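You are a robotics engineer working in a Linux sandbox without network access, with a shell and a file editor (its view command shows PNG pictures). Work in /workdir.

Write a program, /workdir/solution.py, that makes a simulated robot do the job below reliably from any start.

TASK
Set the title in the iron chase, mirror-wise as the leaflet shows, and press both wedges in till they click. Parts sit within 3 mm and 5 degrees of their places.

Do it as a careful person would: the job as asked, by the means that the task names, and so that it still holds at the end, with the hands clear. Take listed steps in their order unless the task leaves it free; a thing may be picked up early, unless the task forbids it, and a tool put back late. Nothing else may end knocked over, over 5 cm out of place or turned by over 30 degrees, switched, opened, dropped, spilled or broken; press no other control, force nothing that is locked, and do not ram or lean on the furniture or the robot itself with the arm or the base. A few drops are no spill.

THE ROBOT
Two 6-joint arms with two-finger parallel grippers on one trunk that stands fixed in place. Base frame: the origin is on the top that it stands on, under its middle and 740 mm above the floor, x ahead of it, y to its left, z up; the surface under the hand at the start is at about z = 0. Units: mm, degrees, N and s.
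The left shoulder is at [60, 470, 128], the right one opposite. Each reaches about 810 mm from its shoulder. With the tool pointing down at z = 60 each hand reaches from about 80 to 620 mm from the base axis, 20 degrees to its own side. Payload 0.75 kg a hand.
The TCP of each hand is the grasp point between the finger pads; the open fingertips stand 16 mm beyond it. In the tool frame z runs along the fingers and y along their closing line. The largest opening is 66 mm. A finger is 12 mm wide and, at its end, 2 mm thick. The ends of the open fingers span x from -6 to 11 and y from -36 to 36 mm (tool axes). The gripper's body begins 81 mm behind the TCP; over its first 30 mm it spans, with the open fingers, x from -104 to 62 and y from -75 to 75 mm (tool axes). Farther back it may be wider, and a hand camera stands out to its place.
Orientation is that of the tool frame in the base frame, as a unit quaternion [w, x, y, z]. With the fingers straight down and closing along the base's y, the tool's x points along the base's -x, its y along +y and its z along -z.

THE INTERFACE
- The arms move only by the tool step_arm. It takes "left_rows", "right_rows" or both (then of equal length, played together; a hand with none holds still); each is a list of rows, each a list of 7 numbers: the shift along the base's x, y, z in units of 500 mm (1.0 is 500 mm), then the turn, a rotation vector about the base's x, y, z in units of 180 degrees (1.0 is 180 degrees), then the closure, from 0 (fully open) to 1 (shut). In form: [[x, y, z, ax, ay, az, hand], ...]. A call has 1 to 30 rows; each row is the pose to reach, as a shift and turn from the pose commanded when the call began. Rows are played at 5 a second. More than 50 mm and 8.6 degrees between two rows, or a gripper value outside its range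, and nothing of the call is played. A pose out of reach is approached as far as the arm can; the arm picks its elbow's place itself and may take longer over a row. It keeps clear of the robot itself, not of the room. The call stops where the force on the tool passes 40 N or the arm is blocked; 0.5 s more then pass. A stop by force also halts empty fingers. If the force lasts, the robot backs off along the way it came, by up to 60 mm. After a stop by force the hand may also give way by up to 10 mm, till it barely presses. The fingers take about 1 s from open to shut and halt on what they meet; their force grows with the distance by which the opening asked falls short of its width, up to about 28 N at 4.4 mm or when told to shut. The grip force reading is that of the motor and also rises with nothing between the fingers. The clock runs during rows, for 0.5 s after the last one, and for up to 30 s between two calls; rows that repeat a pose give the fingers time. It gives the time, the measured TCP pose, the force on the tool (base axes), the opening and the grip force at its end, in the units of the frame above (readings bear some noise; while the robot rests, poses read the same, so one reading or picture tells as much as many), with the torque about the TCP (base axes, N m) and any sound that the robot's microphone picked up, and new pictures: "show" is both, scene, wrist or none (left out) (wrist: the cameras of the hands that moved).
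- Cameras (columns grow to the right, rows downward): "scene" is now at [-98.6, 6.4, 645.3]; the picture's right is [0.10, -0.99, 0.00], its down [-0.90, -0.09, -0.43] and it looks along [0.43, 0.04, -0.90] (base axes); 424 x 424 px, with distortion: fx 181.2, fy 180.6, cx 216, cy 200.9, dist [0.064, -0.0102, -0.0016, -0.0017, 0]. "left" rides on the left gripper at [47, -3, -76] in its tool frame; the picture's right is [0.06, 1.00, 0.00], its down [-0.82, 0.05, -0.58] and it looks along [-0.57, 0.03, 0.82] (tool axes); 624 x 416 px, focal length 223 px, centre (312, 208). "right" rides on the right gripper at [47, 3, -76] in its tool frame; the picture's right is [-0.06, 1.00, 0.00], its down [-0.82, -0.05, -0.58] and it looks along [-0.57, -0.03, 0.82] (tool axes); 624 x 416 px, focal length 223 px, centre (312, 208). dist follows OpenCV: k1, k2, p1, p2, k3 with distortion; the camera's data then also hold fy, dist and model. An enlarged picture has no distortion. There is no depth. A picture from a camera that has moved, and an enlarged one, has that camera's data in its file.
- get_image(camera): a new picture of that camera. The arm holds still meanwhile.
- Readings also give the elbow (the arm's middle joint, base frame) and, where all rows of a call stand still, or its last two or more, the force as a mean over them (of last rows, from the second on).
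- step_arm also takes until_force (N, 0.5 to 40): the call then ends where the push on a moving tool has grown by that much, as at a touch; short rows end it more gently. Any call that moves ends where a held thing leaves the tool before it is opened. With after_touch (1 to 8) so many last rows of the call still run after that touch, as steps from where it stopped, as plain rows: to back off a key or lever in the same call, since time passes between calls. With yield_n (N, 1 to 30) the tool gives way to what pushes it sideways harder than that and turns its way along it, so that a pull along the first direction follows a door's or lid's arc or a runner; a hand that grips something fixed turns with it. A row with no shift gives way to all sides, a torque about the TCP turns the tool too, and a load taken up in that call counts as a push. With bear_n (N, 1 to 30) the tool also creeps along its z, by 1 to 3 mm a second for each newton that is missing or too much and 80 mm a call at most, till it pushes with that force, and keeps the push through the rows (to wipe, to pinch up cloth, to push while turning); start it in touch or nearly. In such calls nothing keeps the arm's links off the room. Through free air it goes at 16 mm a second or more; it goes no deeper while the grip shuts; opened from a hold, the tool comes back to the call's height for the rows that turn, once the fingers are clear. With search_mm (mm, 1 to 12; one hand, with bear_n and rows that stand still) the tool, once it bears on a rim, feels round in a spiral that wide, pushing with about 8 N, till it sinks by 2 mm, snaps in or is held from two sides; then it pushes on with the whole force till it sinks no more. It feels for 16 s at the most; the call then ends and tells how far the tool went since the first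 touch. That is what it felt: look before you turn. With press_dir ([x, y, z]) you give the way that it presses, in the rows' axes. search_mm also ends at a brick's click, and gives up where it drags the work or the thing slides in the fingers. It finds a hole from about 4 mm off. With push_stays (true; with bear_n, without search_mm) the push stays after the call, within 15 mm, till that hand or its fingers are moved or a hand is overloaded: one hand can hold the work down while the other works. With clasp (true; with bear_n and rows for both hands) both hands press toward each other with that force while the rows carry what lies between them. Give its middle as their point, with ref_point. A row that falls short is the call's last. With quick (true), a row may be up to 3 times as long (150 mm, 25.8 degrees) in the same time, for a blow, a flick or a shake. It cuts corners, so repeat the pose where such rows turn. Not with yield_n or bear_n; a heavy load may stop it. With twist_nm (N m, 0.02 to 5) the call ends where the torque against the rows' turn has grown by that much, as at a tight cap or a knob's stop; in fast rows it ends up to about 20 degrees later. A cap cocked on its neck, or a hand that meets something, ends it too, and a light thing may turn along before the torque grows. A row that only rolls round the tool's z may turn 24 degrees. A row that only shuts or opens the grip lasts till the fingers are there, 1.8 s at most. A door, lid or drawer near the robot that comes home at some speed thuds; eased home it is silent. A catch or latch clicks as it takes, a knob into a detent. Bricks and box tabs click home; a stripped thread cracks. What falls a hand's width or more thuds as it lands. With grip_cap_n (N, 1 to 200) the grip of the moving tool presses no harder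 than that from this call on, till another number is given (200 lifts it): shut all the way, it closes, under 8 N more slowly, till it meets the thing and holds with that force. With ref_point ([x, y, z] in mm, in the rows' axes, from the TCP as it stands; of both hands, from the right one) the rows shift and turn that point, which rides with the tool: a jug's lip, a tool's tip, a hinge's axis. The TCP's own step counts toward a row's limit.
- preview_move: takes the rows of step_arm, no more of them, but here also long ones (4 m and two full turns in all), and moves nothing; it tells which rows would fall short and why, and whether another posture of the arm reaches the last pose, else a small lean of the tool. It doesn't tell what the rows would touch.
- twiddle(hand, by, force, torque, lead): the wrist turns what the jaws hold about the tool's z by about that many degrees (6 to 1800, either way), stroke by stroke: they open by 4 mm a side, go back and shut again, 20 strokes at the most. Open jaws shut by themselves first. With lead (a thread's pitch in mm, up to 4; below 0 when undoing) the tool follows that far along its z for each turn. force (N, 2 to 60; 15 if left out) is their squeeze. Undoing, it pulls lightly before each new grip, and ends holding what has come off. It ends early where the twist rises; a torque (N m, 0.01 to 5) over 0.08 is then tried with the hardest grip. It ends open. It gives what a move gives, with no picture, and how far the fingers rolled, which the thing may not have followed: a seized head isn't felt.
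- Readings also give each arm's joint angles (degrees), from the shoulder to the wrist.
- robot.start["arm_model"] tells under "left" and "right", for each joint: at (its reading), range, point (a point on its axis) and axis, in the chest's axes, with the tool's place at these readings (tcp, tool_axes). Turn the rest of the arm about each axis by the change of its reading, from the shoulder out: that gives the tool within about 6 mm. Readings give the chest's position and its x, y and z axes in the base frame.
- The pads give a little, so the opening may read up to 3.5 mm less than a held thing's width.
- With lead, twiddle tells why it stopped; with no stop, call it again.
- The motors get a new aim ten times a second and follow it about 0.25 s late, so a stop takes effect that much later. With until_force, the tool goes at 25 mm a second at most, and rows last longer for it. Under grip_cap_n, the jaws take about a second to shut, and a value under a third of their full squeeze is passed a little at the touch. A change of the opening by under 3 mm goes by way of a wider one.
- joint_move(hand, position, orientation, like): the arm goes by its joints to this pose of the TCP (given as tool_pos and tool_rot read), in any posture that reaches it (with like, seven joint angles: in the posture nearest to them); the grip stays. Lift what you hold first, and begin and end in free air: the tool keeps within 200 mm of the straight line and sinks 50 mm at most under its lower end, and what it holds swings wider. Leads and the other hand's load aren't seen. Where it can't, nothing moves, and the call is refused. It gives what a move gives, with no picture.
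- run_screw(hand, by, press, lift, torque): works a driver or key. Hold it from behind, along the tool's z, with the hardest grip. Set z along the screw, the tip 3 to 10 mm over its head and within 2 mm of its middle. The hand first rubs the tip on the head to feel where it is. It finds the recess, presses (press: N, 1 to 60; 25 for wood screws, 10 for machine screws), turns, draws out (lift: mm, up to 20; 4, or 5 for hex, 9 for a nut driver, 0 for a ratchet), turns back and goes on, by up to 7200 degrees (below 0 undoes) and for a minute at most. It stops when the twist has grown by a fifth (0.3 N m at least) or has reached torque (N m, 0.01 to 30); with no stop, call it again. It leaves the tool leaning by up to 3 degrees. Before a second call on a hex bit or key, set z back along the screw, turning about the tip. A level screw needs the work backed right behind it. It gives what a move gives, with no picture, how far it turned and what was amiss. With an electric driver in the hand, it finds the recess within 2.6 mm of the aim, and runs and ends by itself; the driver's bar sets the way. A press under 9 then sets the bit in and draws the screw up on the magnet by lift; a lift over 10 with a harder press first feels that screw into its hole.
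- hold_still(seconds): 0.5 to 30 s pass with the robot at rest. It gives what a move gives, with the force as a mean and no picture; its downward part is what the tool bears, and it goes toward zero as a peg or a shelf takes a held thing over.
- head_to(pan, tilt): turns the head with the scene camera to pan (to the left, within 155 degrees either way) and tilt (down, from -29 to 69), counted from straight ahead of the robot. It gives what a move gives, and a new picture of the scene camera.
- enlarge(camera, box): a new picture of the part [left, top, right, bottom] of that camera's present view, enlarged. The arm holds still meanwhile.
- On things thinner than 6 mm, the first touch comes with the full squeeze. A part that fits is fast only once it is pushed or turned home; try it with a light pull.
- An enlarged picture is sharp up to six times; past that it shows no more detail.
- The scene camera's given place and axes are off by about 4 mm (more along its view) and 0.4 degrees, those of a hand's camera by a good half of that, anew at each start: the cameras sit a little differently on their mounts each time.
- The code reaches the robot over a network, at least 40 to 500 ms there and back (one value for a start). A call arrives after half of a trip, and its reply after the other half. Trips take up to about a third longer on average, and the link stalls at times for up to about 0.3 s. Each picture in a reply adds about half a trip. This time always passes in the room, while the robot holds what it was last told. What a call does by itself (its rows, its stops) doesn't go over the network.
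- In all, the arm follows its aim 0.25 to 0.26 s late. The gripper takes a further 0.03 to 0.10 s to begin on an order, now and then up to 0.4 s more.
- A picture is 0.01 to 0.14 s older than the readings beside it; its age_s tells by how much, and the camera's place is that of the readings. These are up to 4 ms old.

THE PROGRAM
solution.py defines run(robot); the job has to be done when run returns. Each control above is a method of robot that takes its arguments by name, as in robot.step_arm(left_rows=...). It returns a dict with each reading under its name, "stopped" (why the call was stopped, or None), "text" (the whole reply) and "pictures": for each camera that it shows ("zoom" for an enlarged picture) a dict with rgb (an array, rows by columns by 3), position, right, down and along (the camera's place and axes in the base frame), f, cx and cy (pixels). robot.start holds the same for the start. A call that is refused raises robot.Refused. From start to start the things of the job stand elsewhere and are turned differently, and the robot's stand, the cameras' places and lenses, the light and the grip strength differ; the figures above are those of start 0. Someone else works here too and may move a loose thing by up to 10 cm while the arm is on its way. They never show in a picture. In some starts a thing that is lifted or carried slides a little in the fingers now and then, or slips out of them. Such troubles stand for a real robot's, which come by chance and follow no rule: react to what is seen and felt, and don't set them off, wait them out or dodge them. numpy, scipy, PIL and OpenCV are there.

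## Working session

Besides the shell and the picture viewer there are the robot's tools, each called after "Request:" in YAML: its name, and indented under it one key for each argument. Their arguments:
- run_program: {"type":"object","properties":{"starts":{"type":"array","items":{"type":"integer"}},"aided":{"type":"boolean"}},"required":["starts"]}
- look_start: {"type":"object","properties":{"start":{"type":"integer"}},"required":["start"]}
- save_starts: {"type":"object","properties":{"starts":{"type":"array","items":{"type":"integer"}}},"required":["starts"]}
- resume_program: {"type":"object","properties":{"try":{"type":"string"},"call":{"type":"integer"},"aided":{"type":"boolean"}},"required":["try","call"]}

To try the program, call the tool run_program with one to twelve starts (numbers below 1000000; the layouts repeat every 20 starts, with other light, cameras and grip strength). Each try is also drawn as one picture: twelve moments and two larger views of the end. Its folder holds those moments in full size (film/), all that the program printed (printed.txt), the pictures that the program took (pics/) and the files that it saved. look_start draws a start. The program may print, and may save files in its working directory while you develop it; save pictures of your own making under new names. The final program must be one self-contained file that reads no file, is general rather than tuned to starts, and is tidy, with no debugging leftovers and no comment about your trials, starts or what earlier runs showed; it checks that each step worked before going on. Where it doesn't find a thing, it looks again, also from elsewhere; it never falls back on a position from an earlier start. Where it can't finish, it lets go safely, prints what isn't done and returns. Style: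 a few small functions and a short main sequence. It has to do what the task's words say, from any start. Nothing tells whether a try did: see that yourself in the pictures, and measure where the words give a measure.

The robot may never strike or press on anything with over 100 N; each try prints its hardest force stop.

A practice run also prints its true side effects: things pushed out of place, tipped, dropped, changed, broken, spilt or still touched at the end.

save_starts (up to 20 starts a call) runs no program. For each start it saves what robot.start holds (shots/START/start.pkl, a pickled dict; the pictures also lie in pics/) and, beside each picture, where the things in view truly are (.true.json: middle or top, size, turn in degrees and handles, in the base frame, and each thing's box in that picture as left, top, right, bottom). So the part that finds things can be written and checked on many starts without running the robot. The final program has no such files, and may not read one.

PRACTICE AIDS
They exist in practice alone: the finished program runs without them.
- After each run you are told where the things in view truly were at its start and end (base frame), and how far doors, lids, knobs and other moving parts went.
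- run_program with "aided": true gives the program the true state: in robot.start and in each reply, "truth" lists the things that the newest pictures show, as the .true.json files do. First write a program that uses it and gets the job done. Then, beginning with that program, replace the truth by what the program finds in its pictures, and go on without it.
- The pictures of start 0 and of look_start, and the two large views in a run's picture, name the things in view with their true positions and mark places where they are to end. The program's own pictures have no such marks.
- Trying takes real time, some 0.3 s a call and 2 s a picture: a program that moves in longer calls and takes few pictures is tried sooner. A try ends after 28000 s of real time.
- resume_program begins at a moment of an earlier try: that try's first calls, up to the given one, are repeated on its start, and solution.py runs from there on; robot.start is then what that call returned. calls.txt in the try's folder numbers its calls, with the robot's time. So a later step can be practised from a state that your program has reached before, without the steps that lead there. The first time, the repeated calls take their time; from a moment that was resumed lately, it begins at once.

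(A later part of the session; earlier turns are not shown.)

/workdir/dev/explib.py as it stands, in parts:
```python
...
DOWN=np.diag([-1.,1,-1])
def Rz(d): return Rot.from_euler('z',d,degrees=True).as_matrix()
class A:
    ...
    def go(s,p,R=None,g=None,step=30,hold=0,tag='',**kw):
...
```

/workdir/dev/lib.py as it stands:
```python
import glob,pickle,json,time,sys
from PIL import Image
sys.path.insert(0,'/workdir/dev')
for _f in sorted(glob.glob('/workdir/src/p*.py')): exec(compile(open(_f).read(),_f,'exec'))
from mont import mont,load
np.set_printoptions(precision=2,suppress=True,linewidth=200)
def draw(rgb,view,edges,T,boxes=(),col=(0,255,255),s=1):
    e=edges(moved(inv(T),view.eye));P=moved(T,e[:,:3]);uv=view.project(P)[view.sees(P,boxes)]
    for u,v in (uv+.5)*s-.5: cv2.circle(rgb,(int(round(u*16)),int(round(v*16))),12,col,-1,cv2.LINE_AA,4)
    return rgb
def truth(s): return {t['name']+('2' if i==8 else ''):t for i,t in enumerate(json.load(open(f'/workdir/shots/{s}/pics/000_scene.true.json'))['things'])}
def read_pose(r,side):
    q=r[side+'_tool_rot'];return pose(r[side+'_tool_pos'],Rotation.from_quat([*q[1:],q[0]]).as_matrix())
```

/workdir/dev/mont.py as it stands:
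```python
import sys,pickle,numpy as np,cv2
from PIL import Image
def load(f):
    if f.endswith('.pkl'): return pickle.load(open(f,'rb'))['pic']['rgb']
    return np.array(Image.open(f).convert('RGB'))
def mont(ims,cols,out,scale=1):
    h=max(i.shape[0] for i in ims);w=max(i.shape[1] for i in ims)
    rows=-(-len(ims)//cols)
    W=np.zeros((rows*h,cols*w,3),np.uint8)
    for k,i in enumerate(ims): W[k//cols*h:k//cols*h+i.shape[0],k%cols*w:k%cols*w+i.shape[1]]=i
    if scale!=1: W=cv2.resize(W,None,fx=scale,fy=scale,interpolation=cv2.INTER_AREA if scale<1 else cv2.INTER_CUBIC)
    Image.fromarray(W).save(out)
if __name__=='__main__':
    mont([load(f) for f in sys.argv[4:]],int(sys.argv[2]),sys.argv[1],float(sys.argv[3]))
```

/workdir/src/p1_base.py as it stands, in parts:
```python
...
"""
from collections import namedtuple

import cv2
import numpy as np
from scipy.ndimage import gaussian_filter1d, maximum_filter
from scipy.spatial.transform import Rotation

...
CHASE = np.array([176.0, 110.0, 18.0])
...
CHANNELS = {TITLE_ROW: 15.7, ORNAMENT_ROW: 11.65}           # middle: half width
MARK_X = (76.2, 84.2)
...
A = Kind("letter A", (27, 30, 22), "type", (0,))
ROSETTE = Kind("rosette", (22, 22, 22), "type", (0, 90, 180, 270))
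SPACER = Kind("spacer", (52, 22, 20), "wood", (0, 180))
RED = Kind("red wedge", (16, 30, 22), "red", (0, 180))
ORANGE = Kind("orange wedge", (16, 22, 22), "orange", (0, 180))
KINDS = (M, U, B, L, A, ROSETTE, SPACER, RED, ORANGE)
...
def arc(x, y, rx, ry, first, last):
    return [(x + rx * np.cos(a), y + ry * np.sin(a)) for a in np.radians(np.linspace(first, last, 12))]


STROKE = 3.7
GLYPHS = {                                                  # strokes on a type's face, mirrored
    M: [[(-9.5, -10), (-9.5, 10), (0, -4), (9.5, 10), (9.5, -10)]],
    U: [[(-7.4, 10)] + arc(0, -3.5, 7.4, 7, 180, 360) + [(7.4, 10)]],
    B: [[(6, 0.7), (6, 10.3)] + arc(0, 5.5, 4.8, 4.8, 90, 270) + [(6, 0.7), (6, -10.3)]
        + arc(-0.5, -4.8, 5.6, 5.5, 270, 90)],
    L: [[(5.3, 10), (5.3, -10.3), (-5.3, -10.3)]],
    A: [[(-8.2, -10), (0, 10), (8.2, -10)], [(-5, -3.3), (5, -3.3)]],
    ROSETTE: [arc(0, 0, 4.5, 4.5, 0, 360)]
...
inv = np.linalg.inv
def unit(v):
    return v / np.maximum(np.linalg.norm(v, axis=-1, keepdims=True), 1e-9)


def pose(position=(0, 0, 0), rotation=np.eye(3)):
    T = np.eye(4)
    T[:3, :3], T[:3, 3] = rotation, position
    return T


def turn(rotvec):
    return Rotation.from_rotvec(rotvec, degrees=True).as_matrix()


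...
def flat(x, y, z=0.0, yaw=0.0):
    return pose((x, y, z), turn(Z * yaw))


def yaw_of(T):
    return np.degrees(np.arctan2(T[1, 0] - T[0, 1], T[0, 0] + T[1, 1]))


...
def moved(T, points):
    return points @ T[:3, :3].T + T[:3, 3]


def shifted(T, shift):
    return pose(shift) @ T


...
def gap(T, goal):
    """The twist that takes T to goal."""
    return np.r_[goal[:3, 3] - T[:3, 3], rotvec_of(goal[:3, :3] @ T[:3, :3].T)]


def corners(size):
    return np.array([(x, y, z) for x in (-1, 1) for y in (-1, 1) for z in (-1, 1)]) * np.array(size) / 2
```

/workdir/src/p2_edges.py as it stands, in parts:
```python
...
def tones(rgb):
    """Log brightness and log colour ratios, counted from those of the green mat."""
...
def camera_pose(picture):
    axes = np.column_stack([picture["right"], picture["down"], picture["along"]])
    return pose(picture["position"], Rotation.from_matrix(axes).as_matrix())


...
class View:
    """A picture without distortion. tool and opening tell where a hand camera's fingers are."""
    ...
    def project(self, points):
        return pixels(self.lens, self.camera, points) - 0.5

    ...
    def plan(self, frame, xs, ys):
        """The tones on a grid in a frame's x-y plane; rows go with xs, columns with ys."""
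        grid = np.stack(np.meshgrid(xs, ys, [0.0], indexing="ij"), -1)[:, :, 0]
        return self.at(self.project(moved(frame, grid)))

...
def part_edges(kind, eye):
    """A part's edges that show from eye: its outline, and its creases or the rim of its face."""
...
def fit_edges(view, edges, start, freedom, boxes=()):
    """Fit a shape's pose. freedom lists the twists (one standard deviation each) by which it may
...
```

View /workdir/start0/pics/000_scene.png

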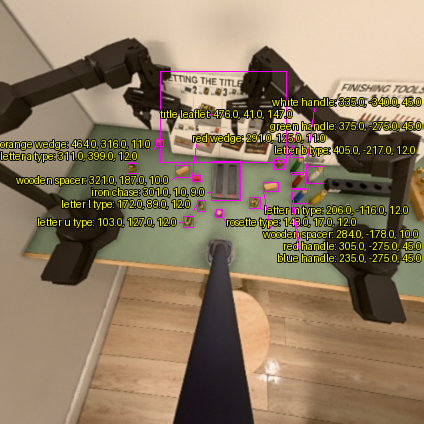

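View /workdir/pics/m.png

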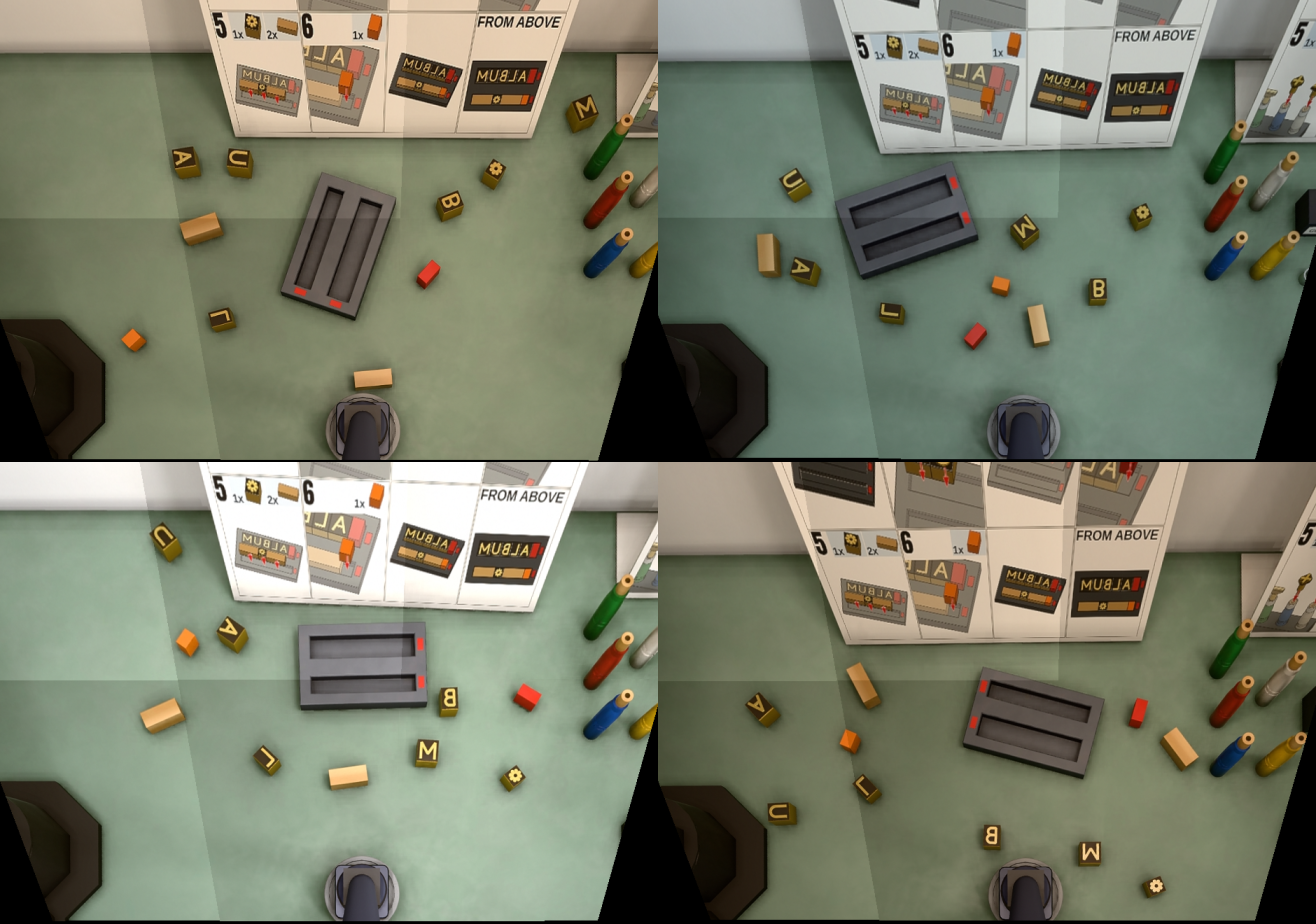

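```bash
cd /workdir && python3 dev/mont.py pics/m2.png 4 0.6 runs/007_start7/{B,S,O,U}{0,1,3,4}.pkl && python3 dev/mont.py pics/m3.png 4 0.7 runs/005_start7/s{0,1,2,3,4,5,6,7}.pkl
```

```text
(no output)
```

View /workdir/pics/m2.png

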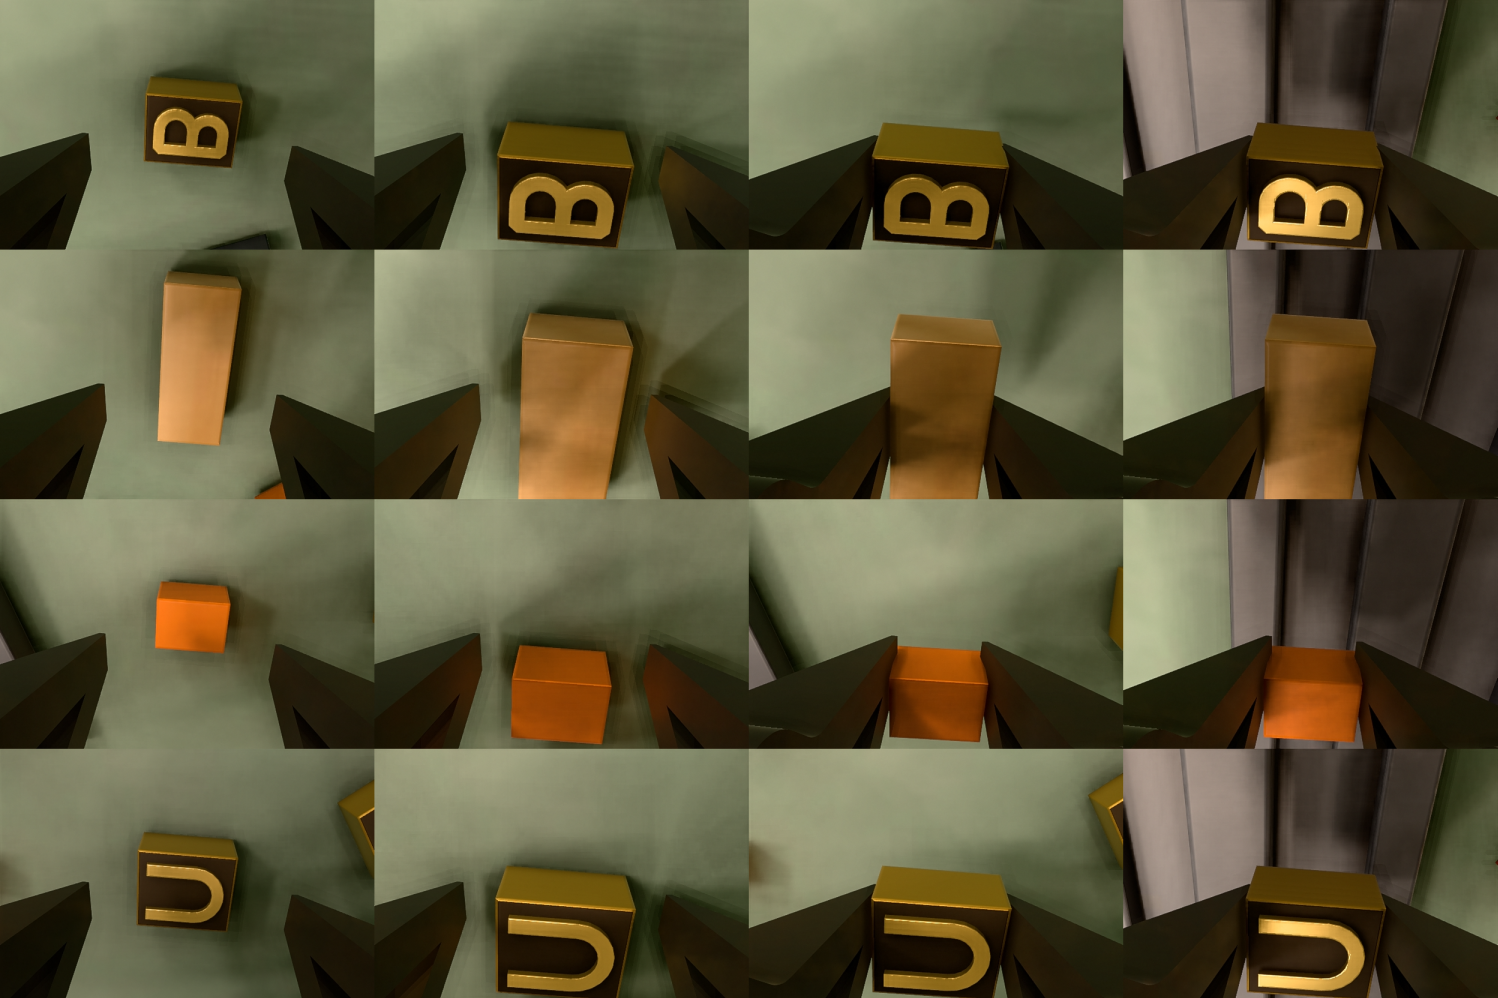

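View /workdir/pics/m3.png

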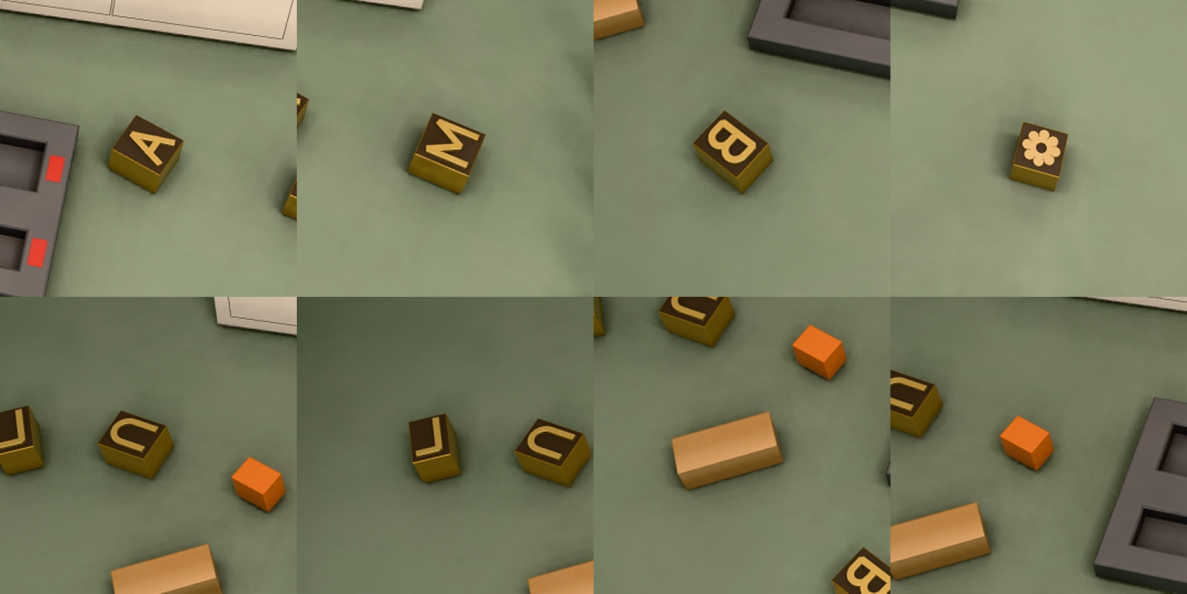

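```bash
cd /workdir && rm -f dev/rect.pkl && cat > dev/g2.py <<'EOF'
from lib import *
T=truth(7)
names=['letter a type','letter m type','letter b type','rosette type','letter u type','letter l type']
ims=[]
for i,(n,k) in enumerate(zip(names,(A,M,B,ROSETTE,U,L))):
    p=pickle.load(open(f'runs/005_start7/s{i}.pkl','rb'))['pic'];v=View(p['rgb'].astype(np.float32),p,camera_pose(p))
    t=T[n];P=flat(*t['centre'][:2],11,t['yaw'])
    vv=View(tones(p['rgb']),p,camera_pose(p))
    f=fit_edges(vv,lambda e:part_edges(k,e),P,np.diag([3,3,.5,.1,.1,1.5]))
    print(n,f.support,gap(P,f.pose),f.doubt)
    g=np.arange(-20,20,.125)
    im=v.plan(f.pose@pose(Z*12),g,g).clip(0,255).astype(np.uint8).copy()
    for s in GLYPHS[k]:
        cv2.polylines(im,[np.int32((np.array(s)[:,::-1]+20)*8)],False,(0,255,255),1)
    ims.append(np.ascontiguousarray(np.rot90(im)))
    ims.append(draw(p['rgb'].copy(),vv,lambda e:part_edges(k,e),f.pose)[52:372,52:372])
mont(ims,4,'pics/m.png')
EOF
python3 dev/g2.py
```

```text
letter a type 0.7752293577981652 [-0.54  2.21  0.09 -0.01  0.   -0.99] [0.32 0.13 0.49]
letter m type 0.7389380530973452 [-0.72  1.01  0.1   0.01 -0.    0.2 ] [0.34 0.1  0.49]
letter b type 0.8009708737864077 [-1.53  4.65  0.04  0.01 -0.   -0.09] [0.14 0.23 0.49]
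rosette type 0.8522727272727273 [-2.47  2.44  0.04  0.02 -0.    0.37] [0.22 0.08 0.49]
letter u type 0.7971698113207547 [ 0.03  6.31  0.12  0.   -0.    0.06] [0.27 0.31 0.48]
letter l type 0.9090909090909091 [ 0.05  6.68  0.11  0.   -0.   -1.03] [0.14 0.44 0.49]
```

View /workdir/pics/m.png

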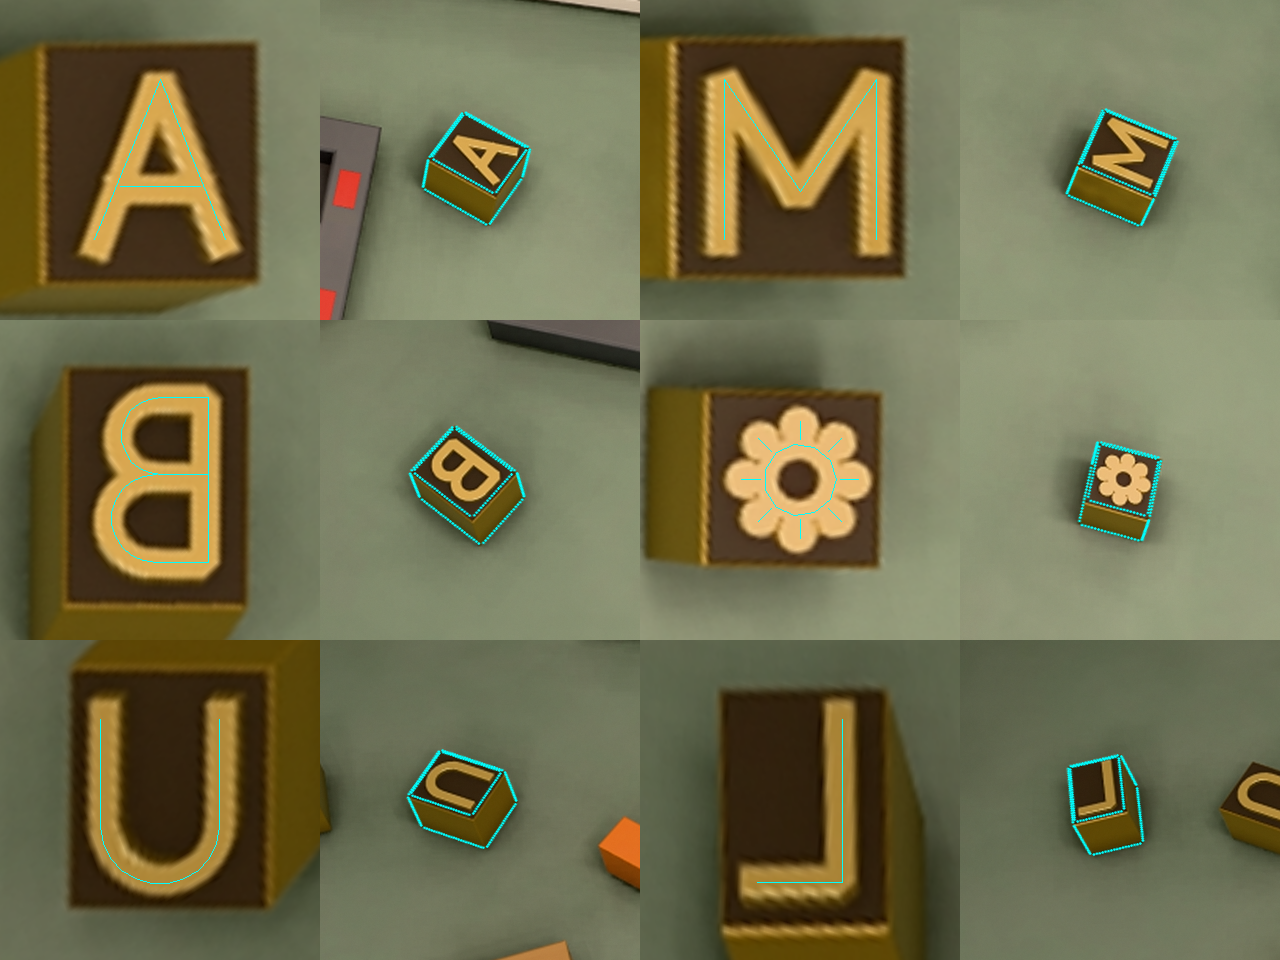

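```bash
cd /workdir && python3 - <<'EOF'
s=open('src/p1_base.py').read()
s=s.replace("U: [[(-7.4, 10)] + arc(0, -3.5, 7.4, 7, 180, 360) + [(7.4, 10)]],","U: [[(-7.1, 10.3)] + arc(0, -3.5, 7.1, 7, 180, 360) + [(7.1, 10.3)]],")
s=s.replace("L: [[(5.3, 10), (5.3, -10.3), (-5.3, -10.3)]],","L: [[(5, 10.3), (5, -10.4), (-5.5, -10.4)]],")
s=s.replace("A: [[(-8.2, -10), (0, 10), (8.2, -10)], [(-5, -3.3), (5, -3.3)]],","A: [[(-8.2, -10.3), (0, 10), (8.2, -10.3)], [(-5, -3.7), (5, -3.7)]],")
open('src/p1_base.py','w').write(s)
EOF
cat > src/p3_find.py <<'EOF'
# ---------------------------------------------------------------------------------------------
# Finding things with the scene camera

BENCH_X, BENCH_Y = np.arange(-40.0, 620), np.arange(-420.0, 520)
Found = namedtuple("Found", "kind pose score")


def bench_view(robot):
    """Six enlarged pictures, joined into one that looks straight down at one pixel to the mm."""
    wide = robot.head_to(pan=0, tilt=60)["pictures"]["scene"]
    grid = np.stack(np.meshgrid(BENCH_X, BENCH_Y, [0.0], indexing="ij"), -1)[:, :, 0]
    tone, weight = 0, 1e-6
    for v in (-0.13, 0.22):
        for u in (-0.52, -0.1, 0.32):
            box = (np.array([u, v, u, v]) + (-0.25, -0.25, 0.25, 0.25)) * wide["f"] + (wide["cx"], wide["cy"]) * 2
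            tile = robot.enlarge(camera="scene", box=[round(b) for b in box])["pictures"]["zoom"]
            view = View(tones(tile["rgb"]), tile, camera_pose(tile))
            uv = view.project(grid)
            share = np.minimum(uv, len(view.tone) - 1 - uv).min(-1, keepdims=True).clip(0, 40)
            tone, weight = tone + share * view.at(uv), weight + share
    eye = view.eye
    lens = dict(f=eye[2], cx=eye[1] - BENCH_Y[0] + 0.5, cy=eye[0] - BENCH_X[0] + 0.5)
    return View(np.float32(tone / weight), lens, pose(eye, np.column_stack([Y, X, -Z])))


def warm(tone):
    """1 where the tone is that of brass, wood or a wedge, 0 on the mat."""
    return np.clip((tone @ WARMTH - 0.08) / 0.14, 0, 1).astype(np.float32)


def foreign(tone):
    """1 where the tone is not that of the mat."""
    return np.clip((np.hypot(tone[..., 1], 0.5 * tone[..., 2]) - 0.05) / 0.06, 0, 1).astype(np.float32)


def turned_grid(reach, pitch, yaw):
    """A square grid's points, in the axes of a thing that is turned by yaw."""
    ticks = np.arange(-reach, reach + 1, pitch)
    return np.stack(np.meshgrid(ticks, ticks, indexing="ij"), -1) @ turn(Z * yaw)[:2, :2]


def contrast(inside, around):
    return (inside / inside.sum() - around / around.sum()).astype(np.float32)


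def peak_of(scores):
    return scores.max(), np.array(np.unravel_index(scores.argmax(), scores.shape))


def find_chase(view):
    """The chase's pose: a slab of its size on the mat, with two red marks at one end."""
    xs, ys = np.arange(-100.0, 640, 3), np.arange(-440.0, 520, 3)
    tone = view.plan(pose(Z * CHASE[2]), xs, ys)
    slab, red = foreign(tone), np.clip((tone[..., 1] - 0.5 * tone[..., 2] - 0.3) / 0.4, 0, 1)
    best = (-1, None)
    for yaw in range(0, 360, 4):
        local = turned_grid(120, 3, yaw)
        beyond = (np.abs(local) - CHASE[:2] / 2).max(-1)
        off_mark = np.min([(np.abs(local - (np.mean(MARK_X), row)) - (4, 8)).max(-1) for row in CHANNELS], 0)
        scores = cv2.matchTemplate(slab, contrast(beyond < 0, (beyond > 6) & (beyond < 18)), cv2.TM_CCORR)
        scores += 0.5 * cv2.matchTemplate(red, contrast(off_mark < 1, (off_mark > 3) & (off_mark < 6)), cv2.TM_CCORR)
        score, (i, j) = peak_of(scores)
        if score > best[0]:
            best = (score, flat(xs[i] + 120, ys[j] + 120, 0, yaw))
    fit = fit_edges(view, chase_edges, best[1], np.diag([2.5, 2.5, 0.5, 0.1, 0.1, 2]))
    return Found(None, fit.pose, best[0])


def match_outline(view, warmth, kind, spot):
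    """The pose near spot in which a part's silhouette covers most warm pixels and leaves fewest."""
    best = Found(kind, None, -1)
    middle = view.project(spot)
    patch = cv2.getRectSubPix(warmth, (125, 125), tuple(middle))
    for yaw in range(0, 180, 5):
        T = flat(*spot, yaw)
        outline = np.float32(view.project(moved(T, corners(kind.size))) - middle + 48)
        inside = cv2.fillConvexPoly(np.zeros((97, 97), np.uint8), np.int32(cv2.convexHull(outline) * 8), 1, shift=3)
        around = cv2.dilate(inside, np.ones((9, 9))) - inside
        score, at = peak_of(cv2.matchTemplate(patch, contrast(inside, around), cv2.TM_CCORR))
        if score > best.score:
            best = Found(kind, shifted(T, np.r_[at - 14, 0] * (1 - spot[2] / view.eye[2])), score)
    return best


def face_picture(kind):
    """A type's face at four pixels to the mm: 1 on the glyph, 0 on the dark ground."""
    picture = np.zeros((161, 161), np.float32)
    for stroke in GLYPHS[kind]:
        cv2.polylines(picture, [np.int32(np.rint(np.array(stroke) * 4 + 80))], False, 1, round(4 * STROKE))
    return cv2.GaussianBlur(picture, (0, 0), 2.5)


def match_glyph(view, kind, spot):
    """The pose near spot in which a type's face correlates best with the picture."""
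    best = Found(kind, None, -1)
    ticks = np.arange(-32.0, 33)
    light = np.ascontiguousarray(view.plan(pose(spot + Z * 12), ticks, ticks)[..., 0])
    face = face_picture(kind)
    for yaw in range(0, 360 // len(kind.turns), 6):
        local = np.float32(turned_grid(20, 1, yaw))
        inside = np.float32((np.abs(local) < np.array(kind.size[:2]) / 2 - 1).all(-1))
        glyph = cv2.remap(face, local * 4 + 80, None, cv2.INTER_LINEAR)
        score, at = peak_of(np.nan_to_num(cv2.matchTemplate(light, glyph, cv2.TM_CCOEFF_NORMED, mask=inside), posinf=0))
        if score > best.score:
            best = Found(kind, flat(*spot + np.r_[at - 12, 0], yaw), score)
    return best


def stuff_of(tone):
    """What a patch of warm pixels is made of."""
    _, redness, yellowness = np.median(tone, 0)
    if redness - 0.5 * yellowness > 0.8:
        return "red"
    if np.percentile(tone[:, 0], 25) < -0.5:
        return "type"
    return "orange" if redness > 0.5 else "wood"


def find_parts(view, chase):
    """Every part-like thing on the mat outside the chase, the likeliest first."""
    warmth = warm(view.tone)
    blob = cv2.GaussianBlur(warmth, (0, 0), 7) - cv2.GaussianBlur(foreign(view.tone), (0, 0), 24)
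    found = []
    for i, j in np.argwhere((blob > 0.15) & (blob == maximum_filter(blob, 21))):
        spot = np.array([BENCH_X[i], BENCH_Y[j], 0])
        spot += (view.eye - spot) * 11 / view.eye[2]
        near = np.s_[max(i - 7, 0):i + 8, max(j - 7, 0):j + 8]
        if (np.abs(moved(inv(chase), spot)) < CHASE / 2 + 5)[:2].all() or warmth[near].mean() < 0.5:
            continue
        stuff = stuff_of(view.tone[near][warmth[near] > 0.5])
        for kind in KINDS:
            if kind.stuff == stuff:
                spot[2] = kind.size[2] / 2
                found.append(match_glyph(view, kind, spot) if kind in GLYPHS else match_outline(view, warmth, kind, spot))
    return sorted(found, key=lambda part: -part.score)


EOF
cat >> dev/lib.py <<'EOF'
class FakeRobot:
    def __init__(s,f): s.S=pickle.load(open(f,'rb'));s.i=0
    def head_to(s,**k): return dict(pictures=dict(scene=s.S['wide']))
    def enlarge(s,**k): s.i+=1;return dict(pictures=dict(zoom=s.S['tiles'][s.i-1]))
NAME={M:'letter m type',U:'letter u type',B:'letter b type',L:'letter l type',A:'letter a type',ROSETTE:'rosette type',SPACER:'wooden spacer',RED:'red wedge',ORANGE:'orange wedge'}
def gray(a): return np.repeat((np.clip(a,0,1)*255).astype(np.uint8)[...,None],3,2)
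EOF
cat > dev/t2.py <<'EOF'
from lib import *
ims=[]
for s in (3,9,10,11,12,16,17,19):
    t0=time.time();v=bench_view(FakeRobot(f'runs/008_start{s}/survey.pkl'));T=truth(s);t1=time.time()
    c=find_chase(v);t=T['iron chase'];t2=time.time()
    P=find_parts(v,c.pose);t3=time.time()
    print(s,'chase %.2f'%c.score,gap(flat(*t['centre'][:2],0,t['yaw']),c.pose)[[0,1,5]].round(1),'times %.1f %.1f %.1f'%(t1-t0,t2-t1,t3-t2))
    good=[];bad=[]
    for p in P:
        ts=[t for n,t in T.items() if n.startswith(NAME[p.kind]) and np.hypot(*(np.array(t['centre'])-p.pose[:3,3])[:2])<15]
        if ts:
            k=360/len(p.kind.turns);good.append('%s %.2f %+.0f'%(p.kind.name.split()[-1][0] if p.kind in GLYPHS else p.kind.name[:3],p.score,(yaw_of(p.pose)-ts[0]['yaw']+k/2)%k-k/2))
        else: bad.append('%s %.2f (%.0f,%.0f)'%(p.kind.name,p.score,*p.pose[:2,3]))
    print('  ',len(good),good,'\n  ',bad[:3])
    if s in(11,16): ims+= [gray(warm(v.tone))[::-1,::-1],gray(foreign(v.tone))[::-1,::-1]]
mont(ims,2,'pics/m.png',.7)
EOF
python3 dev/t2.py
```

```text
3 chase 1.37 [-5.   0.6  0.6] times 1.0 1.0 17.7
   11 ['red 0.95 -2', 'U 0.95 +0', 'spa 0.92 -2', 'L 0.92 +1', 'M 0.92 +1', 'spa 0.92 -2', 'B 0.91 +4', 'r 0.91 -1', 'ora 0.91 -1', 'A 0.90 +3', 'spa 0.88 -1'] 
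   ['letter L 0.68 (260,261)', 'letter A 0.64 (129,-136)', 'letter L 0.63 (145,493)']
9 chase 1.37 [-1.3  2.1 -0.1] times 1.0 0.9 17.3
   11 ['ora 0.96 -3', 'B 0.95 +2', 'U 0.94 +0', 'red 0.93 -3', 'M 0.93 +2', 'A 0.92 -3', 'spa 0.91 +0', 'spa 0.91 +2', 'spa 0.90 +2', 'r 0.89 -3', 'L 0.89 +3'] 
   ['letter L 0.69 (376,173)', 'letter A 0.63 (444,-301)', 'letter U 0.61 (157,198)']
10 chase 1.41 [ 2.7 -4.2  0.1] times 0.9 0.9 19.8
   12 ['L 0.97 -1', 'B 0.96 +0', 'U 0.95 +0', 'A 0.94 +1', 'M 0.94 +3', 'r 0.93 -1', 'red 0.92 +1', 'spa 0.91 +1', 'spa 0.91 +1', 'spa 0.91 -1', 'ora 0.90 +2', 'spa 0.89 -1'] 
   ['letter L 0.69 (265,129)', 'spacer 0.69 (199,-363)', 'letter A 0.67 (88,73)']
11 chase 1.36 [-7.6 -3.3  0.2] times 1.0 1.1 16.3
   12 ['L 0.97 +1', 'red 0.96 +1', 'B 0.94 -1', 'spa 0.93 -1', 'U 0.93 -2', 'spa 0.93 -1', 'ora 0.93 +0', 'A 0.92 -2', 'M 0.91 -2', 'r 0.90 -1', 'spa 0.88 +2', 'spa 0.84 -3'] 
   ['letter L 0.65 (346,316)', 'rosette 0.65 (193,-105)', 'letter L 0.63 (141,493)']
12 chase 1.38 [0.5 4.1 0.4] times 1.0 0.9 16.6
   12 ['A 0.95 -1', 'M 0.94 -2', 'L 0.94 +2', 'B 0.93 -3', 'ora 0.92 +0', 'r 0.92 -2', 'U 0.92 +2', 'spa 0.91 +1', 'red 0.91 -4', 'spa 0.90 +2', 'spa 0.89 +1', 'spa 0.89 +2'] 
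   ['letter L 0.74 (492,279)', 'letter A 0.67 (196,-81)', 'letter U 0.65 (186,137)']
16 chase 1.38 [-5.5 -2.9  0.1] times 0.9 0.9 20.4
   12 ['r 0.96 +2', 'M 0.96 +0', 'L 0.96 -1', 'B 0.96 +2', 'U 0.95 +4', 'spa 0.93 -2', 'ora 0.92 +3', 'A 0.92 +0', 'red 0.91 +1', 'spa 0.91 -2', 'spa 0.86 -2', 'spa 0.78 -2'] 
   ['spacer 0.73 (193,-358)', 'letter L 0.69 (111,335)', 'rosette 0.68 (191,-356)']
17 chase 1.41 [ 6.6 -0.8  0.5] times 1.1 1.0 17.6
   12 ['L 0.97 +1', 'A 0.96 +0', 'U 0.95 -2', 'B 0.94 +3', 'red 0.94 +3', 'spa 0.93 +1', 'M 0.93 -0', 'r 0.92 +0', 'spa 0.91 +1', 'ora 0.91 +4', 'spa 0.83 -1', 'spa 0.82 -1'] 
   ['letter L 0.71 (193,-79)', 'letter L 0.65 (314,143)', 'letter L 0.64 (-31,423)']
19 chase 1.36 [-2.2  4.1 -0.5] times 1.0 1.0 18.6
   12 ['U 0.96 +0', 'L 0.95 +0', 'M 0.94 +1', 'spa 0.94 +0', 'A 0.93 -3', 'spa 0.93 +0', 'red 0.93 -3', 'B 0.93 -2', 'ora 0.92 -5', 'r 0.90 -5', 'spa 0.82 -3', 'spa 0.78 -3'] 
   ['letter A 0.73 (190,102)', 'letter L 0.69 (94,266)', 'rosette 0.68 (243,-294)']
```

View /workdir/pics/m.png

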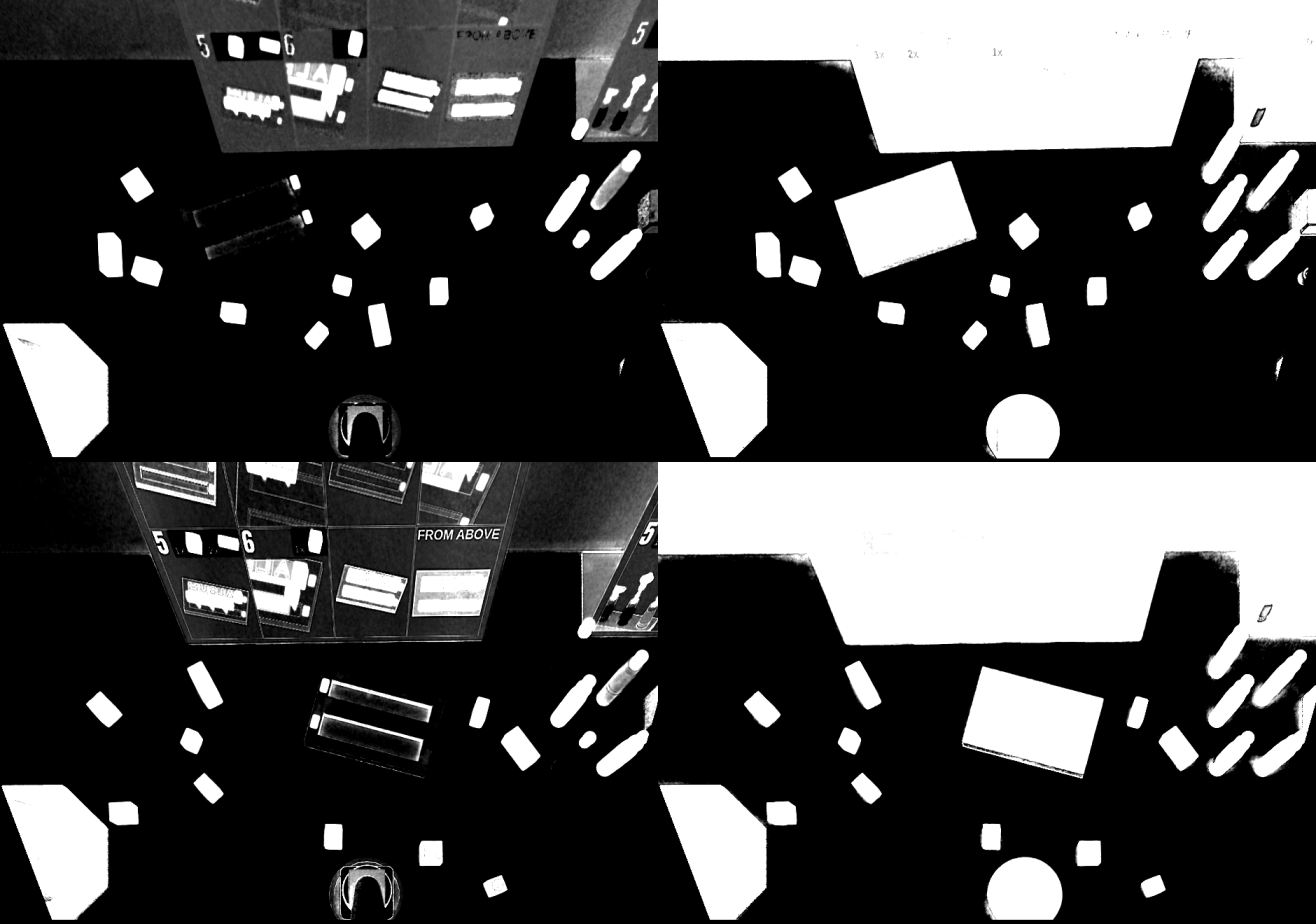

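```bash
cd /workdir && python3 - <<'EOF'
s=open('src/p3_find.py').read()
a=s.index('def face_picture');b=s.index('def stuff_of')
s=s[:a]+'''@cache
def face_patterns(kind):
    """A type's face at many yaws: the yaws, which pixels are face, and the glyph's pattern on them."""
    picture = np.zeros((161, 161), np.float32)
    for stroke in GLYPHS[kind]:
        cv2.polylines(picture, [np.int32(np.rint(np.array(stroke) * 4 + 80))], False, 1, round(4 * STROKE))
    picture = cv2.GaussianBlur(picture, (0, 0), 2.5)
    yaws = np.arange(0, 360 // len(kind.turns), 4)
    local = np.float32([turned_grid(20, 1, yaw).reshape(-1, 2) for yaw in yaws])
    face = np.float32((np.abs(local) < np.array(kind.size[:2]) / 2 - 1).all(-1))
    glyph = cv2.remap(picture, local * 4 + 80, None, cv2.INTER_LINEAR) * face
    return yaws, face, unit(glyph - face * (glyph.sum(1) / face.sum(1))[:, None])


def match_glyph(view, kind, spot, reach=10):
    """The pose near spot in which a type's face correlates best with the picture."""
    yaws, face, glyph = face_patterns(kind)
    ticks = np.arange(-20.0 - reach, 21 + reach)
    light = view.plan(pose(spot + Z * 12), ticks, ticks)[..., 0]
    patches = sliding_window_view(light, (41, 41)).reshape(-1, 41 * 41)
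    spread = patches ** 2 @ face.T - (patches @ face.T) ** 2 / face.sum(1)
    score, (at, yaw) = peak_of(patches @ glyph.T / np.sqrt(spread.clip(1)))
    shift = np.array(divmod(at, 2 * reach + 1)) - reach
    return Found(kind, flat(*spot + np.r_[shift, 0], yaws[yaw]), score)


'''+s[b:]
s=s.replace('''    return sorted(found, key=lambda part: -part.score)
''','''    parts = []
    for part in sorted(found, key=lambda part: -part.score):
        if part.score > 0.75 and all(np.linalg.norm(gap(part.pose, other.pose)[:2]) > 17 for other in parts):
            parts.append(part)
    return parts


def outline_on_bench(points):
    return np.int32(cv2.convexHull(np.float32(points[:, 1::-1] - (BENCH_Y[0], BENCH_X[0]))))


def standing_heights(view, boxes):
    """How high things may stand on each mm of the bench, the (pose, size) boxes left out.
    A spot is taken as high as the mat is hidden behind it; wide things are leaflets that lean
    back, up to the wall behind the bench."""
    hidden = np.uint8(cv2.blur(foreign(view.tone), (5, 5)) > 0.6)
    for T, size in boxes:
        outline = view.project(moved(T, corners(np.add(size, (8, 8, 2)))))
        cv2.fillConvexPoly(hidden, np.int32(cv2.convexHull(np.float32(outline))), 0)
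    shadow = View(hidden, view.lens, view.camera)
    levels = [shadow.plan(pose(Z * z), BENCH_X, BENCH_Y) for z in range(0, 200, 10)]
    heights = 10.0 * np.minimum.accumulate(levels).sum(0)
    wide = cv2.morphologyEx(np.uint8(heights == 200), cv2.MORPH_OPEN, np.ones((1, 71)))
    depth = np.cumsum(wide * (BENCH_X > 250)[:, None], 0)
    heights = np.where(depth > 0, LEAFLET_SLOPE * depth, heights.clip(max=100))
    heights[-max(int(np.percentile(depth[-1], 15)), 1):] = 400
    return heights
''')
s=s.replace('Found = namedtuple','LEAFLET_SLOPE = 2.45\nFound = namedtuple')
s=s.replace("blob > 0.15","blob > 0.25")
open('src/p3_find.py','w').write(s)
s=open('src/p1_base.py').read()
s=s.replace("from collections import namedtuple\n","from collections import namedtuple\nfrom functools import cache\n").replace("import numpy as np\n","import numpy as np\nfrom numpy.lib.stride_tricks import sliding_window_view\n")
open('src/p1_base.py','w').write(s)
s=open('dev/t2.py').read()
s=s.replace("    if s in(11,16): ims+= [gray(warm(v.tone))[::-1,::-1],gray(foreign(v.tone))[::-1,::-1]]","    H=standing_heights(v,[(c.pose@pose(Z*9),CHASE)]+[(p.pose,p.kind.size) for p in P]);print('   h %.1f'%(time.time()-t3))\n    if s in(3,10,12,16): ims+= [gray((H/400)**.5)[::-1,::-1]]").replace("len(good),good,'\\n  ',bad[:3]","len(good),min(p.score for p in P),bad[:3]")
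open('dev/t2.py','w').write(s)
EOF
python3 dev/t2.py
cat dev/explib.py > solution.py; cat >> solution.py <<'EOF'
def quat(R): q=Rot.from_matrix(R).as_quat(); return [q[3],q[0],q[1],q[2]]
def run(robot):
    a=A(robot,'left');b=A(robot,'right');b.go([270,-480,240],DOWN,step=40)
    a.go([230,100,100],DOWN)
    def pv(p,R):
        w=Rot.from_matrix(R@a.cR.T).as_rotvec(degrees=True)
        return robot.preview_move(left_rows=[[*((np.array(p)-a.cp)/500),*(w/180),0]])
    for p,y in(([230,50,30],0),([40,0,25],0),([600,-200,25],0)):
        print(pv(p,Rz(y)@DOWN))
    f=open('pv.txt','w')
    for y in (0,45,90,135,-170,-90,-45):
        for x in (100,85,70,55):
            print(y,x,pv([x,0,25],Rz(y)@DOWN)['text'],file=f)
    f.close()
EOF
```

```text
3 chase 1.37 [-5.   0.6  0.6] times 1.2 1.1 2.2
   10 0.8849977 []
   h 2.7
9 chase 1.37 [-1.3  2.1 -0.1] times 1.2 1.1 1.5
   10 0.90171725 []
   h 2.4
10 chase 1.41 [ 2.7 -4.2  0.1] times 0.9 1.0 2.0
   10 0.90049255 []
   h 2.4
11 chase 1.36 [-7.6 -3.3  0.2] times 1.2 1.0 1.8
   10 0.8770628 []
   h 2.3
12 chase 1.38 [0.5 4.1 0.4] times 1.1 1.0 1.5
   10 0.89808464 []
   h 2.4
16 chase 1.38 [-5.5 -2.9  0.1] times 1.2 1.0 2.1
   10 0.8631128 []
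   h 2.4
17 chase 1.41 [ 6.6 -0.8  0.5] times 1.0 0.9 1.7
   10 0.82588667 []
   h 2.5
19 chase 1.36 [-2.2  4.1 -0.5] times 1.1 1.1 2.2
   10 0.8173157 []
   h 2.6
```

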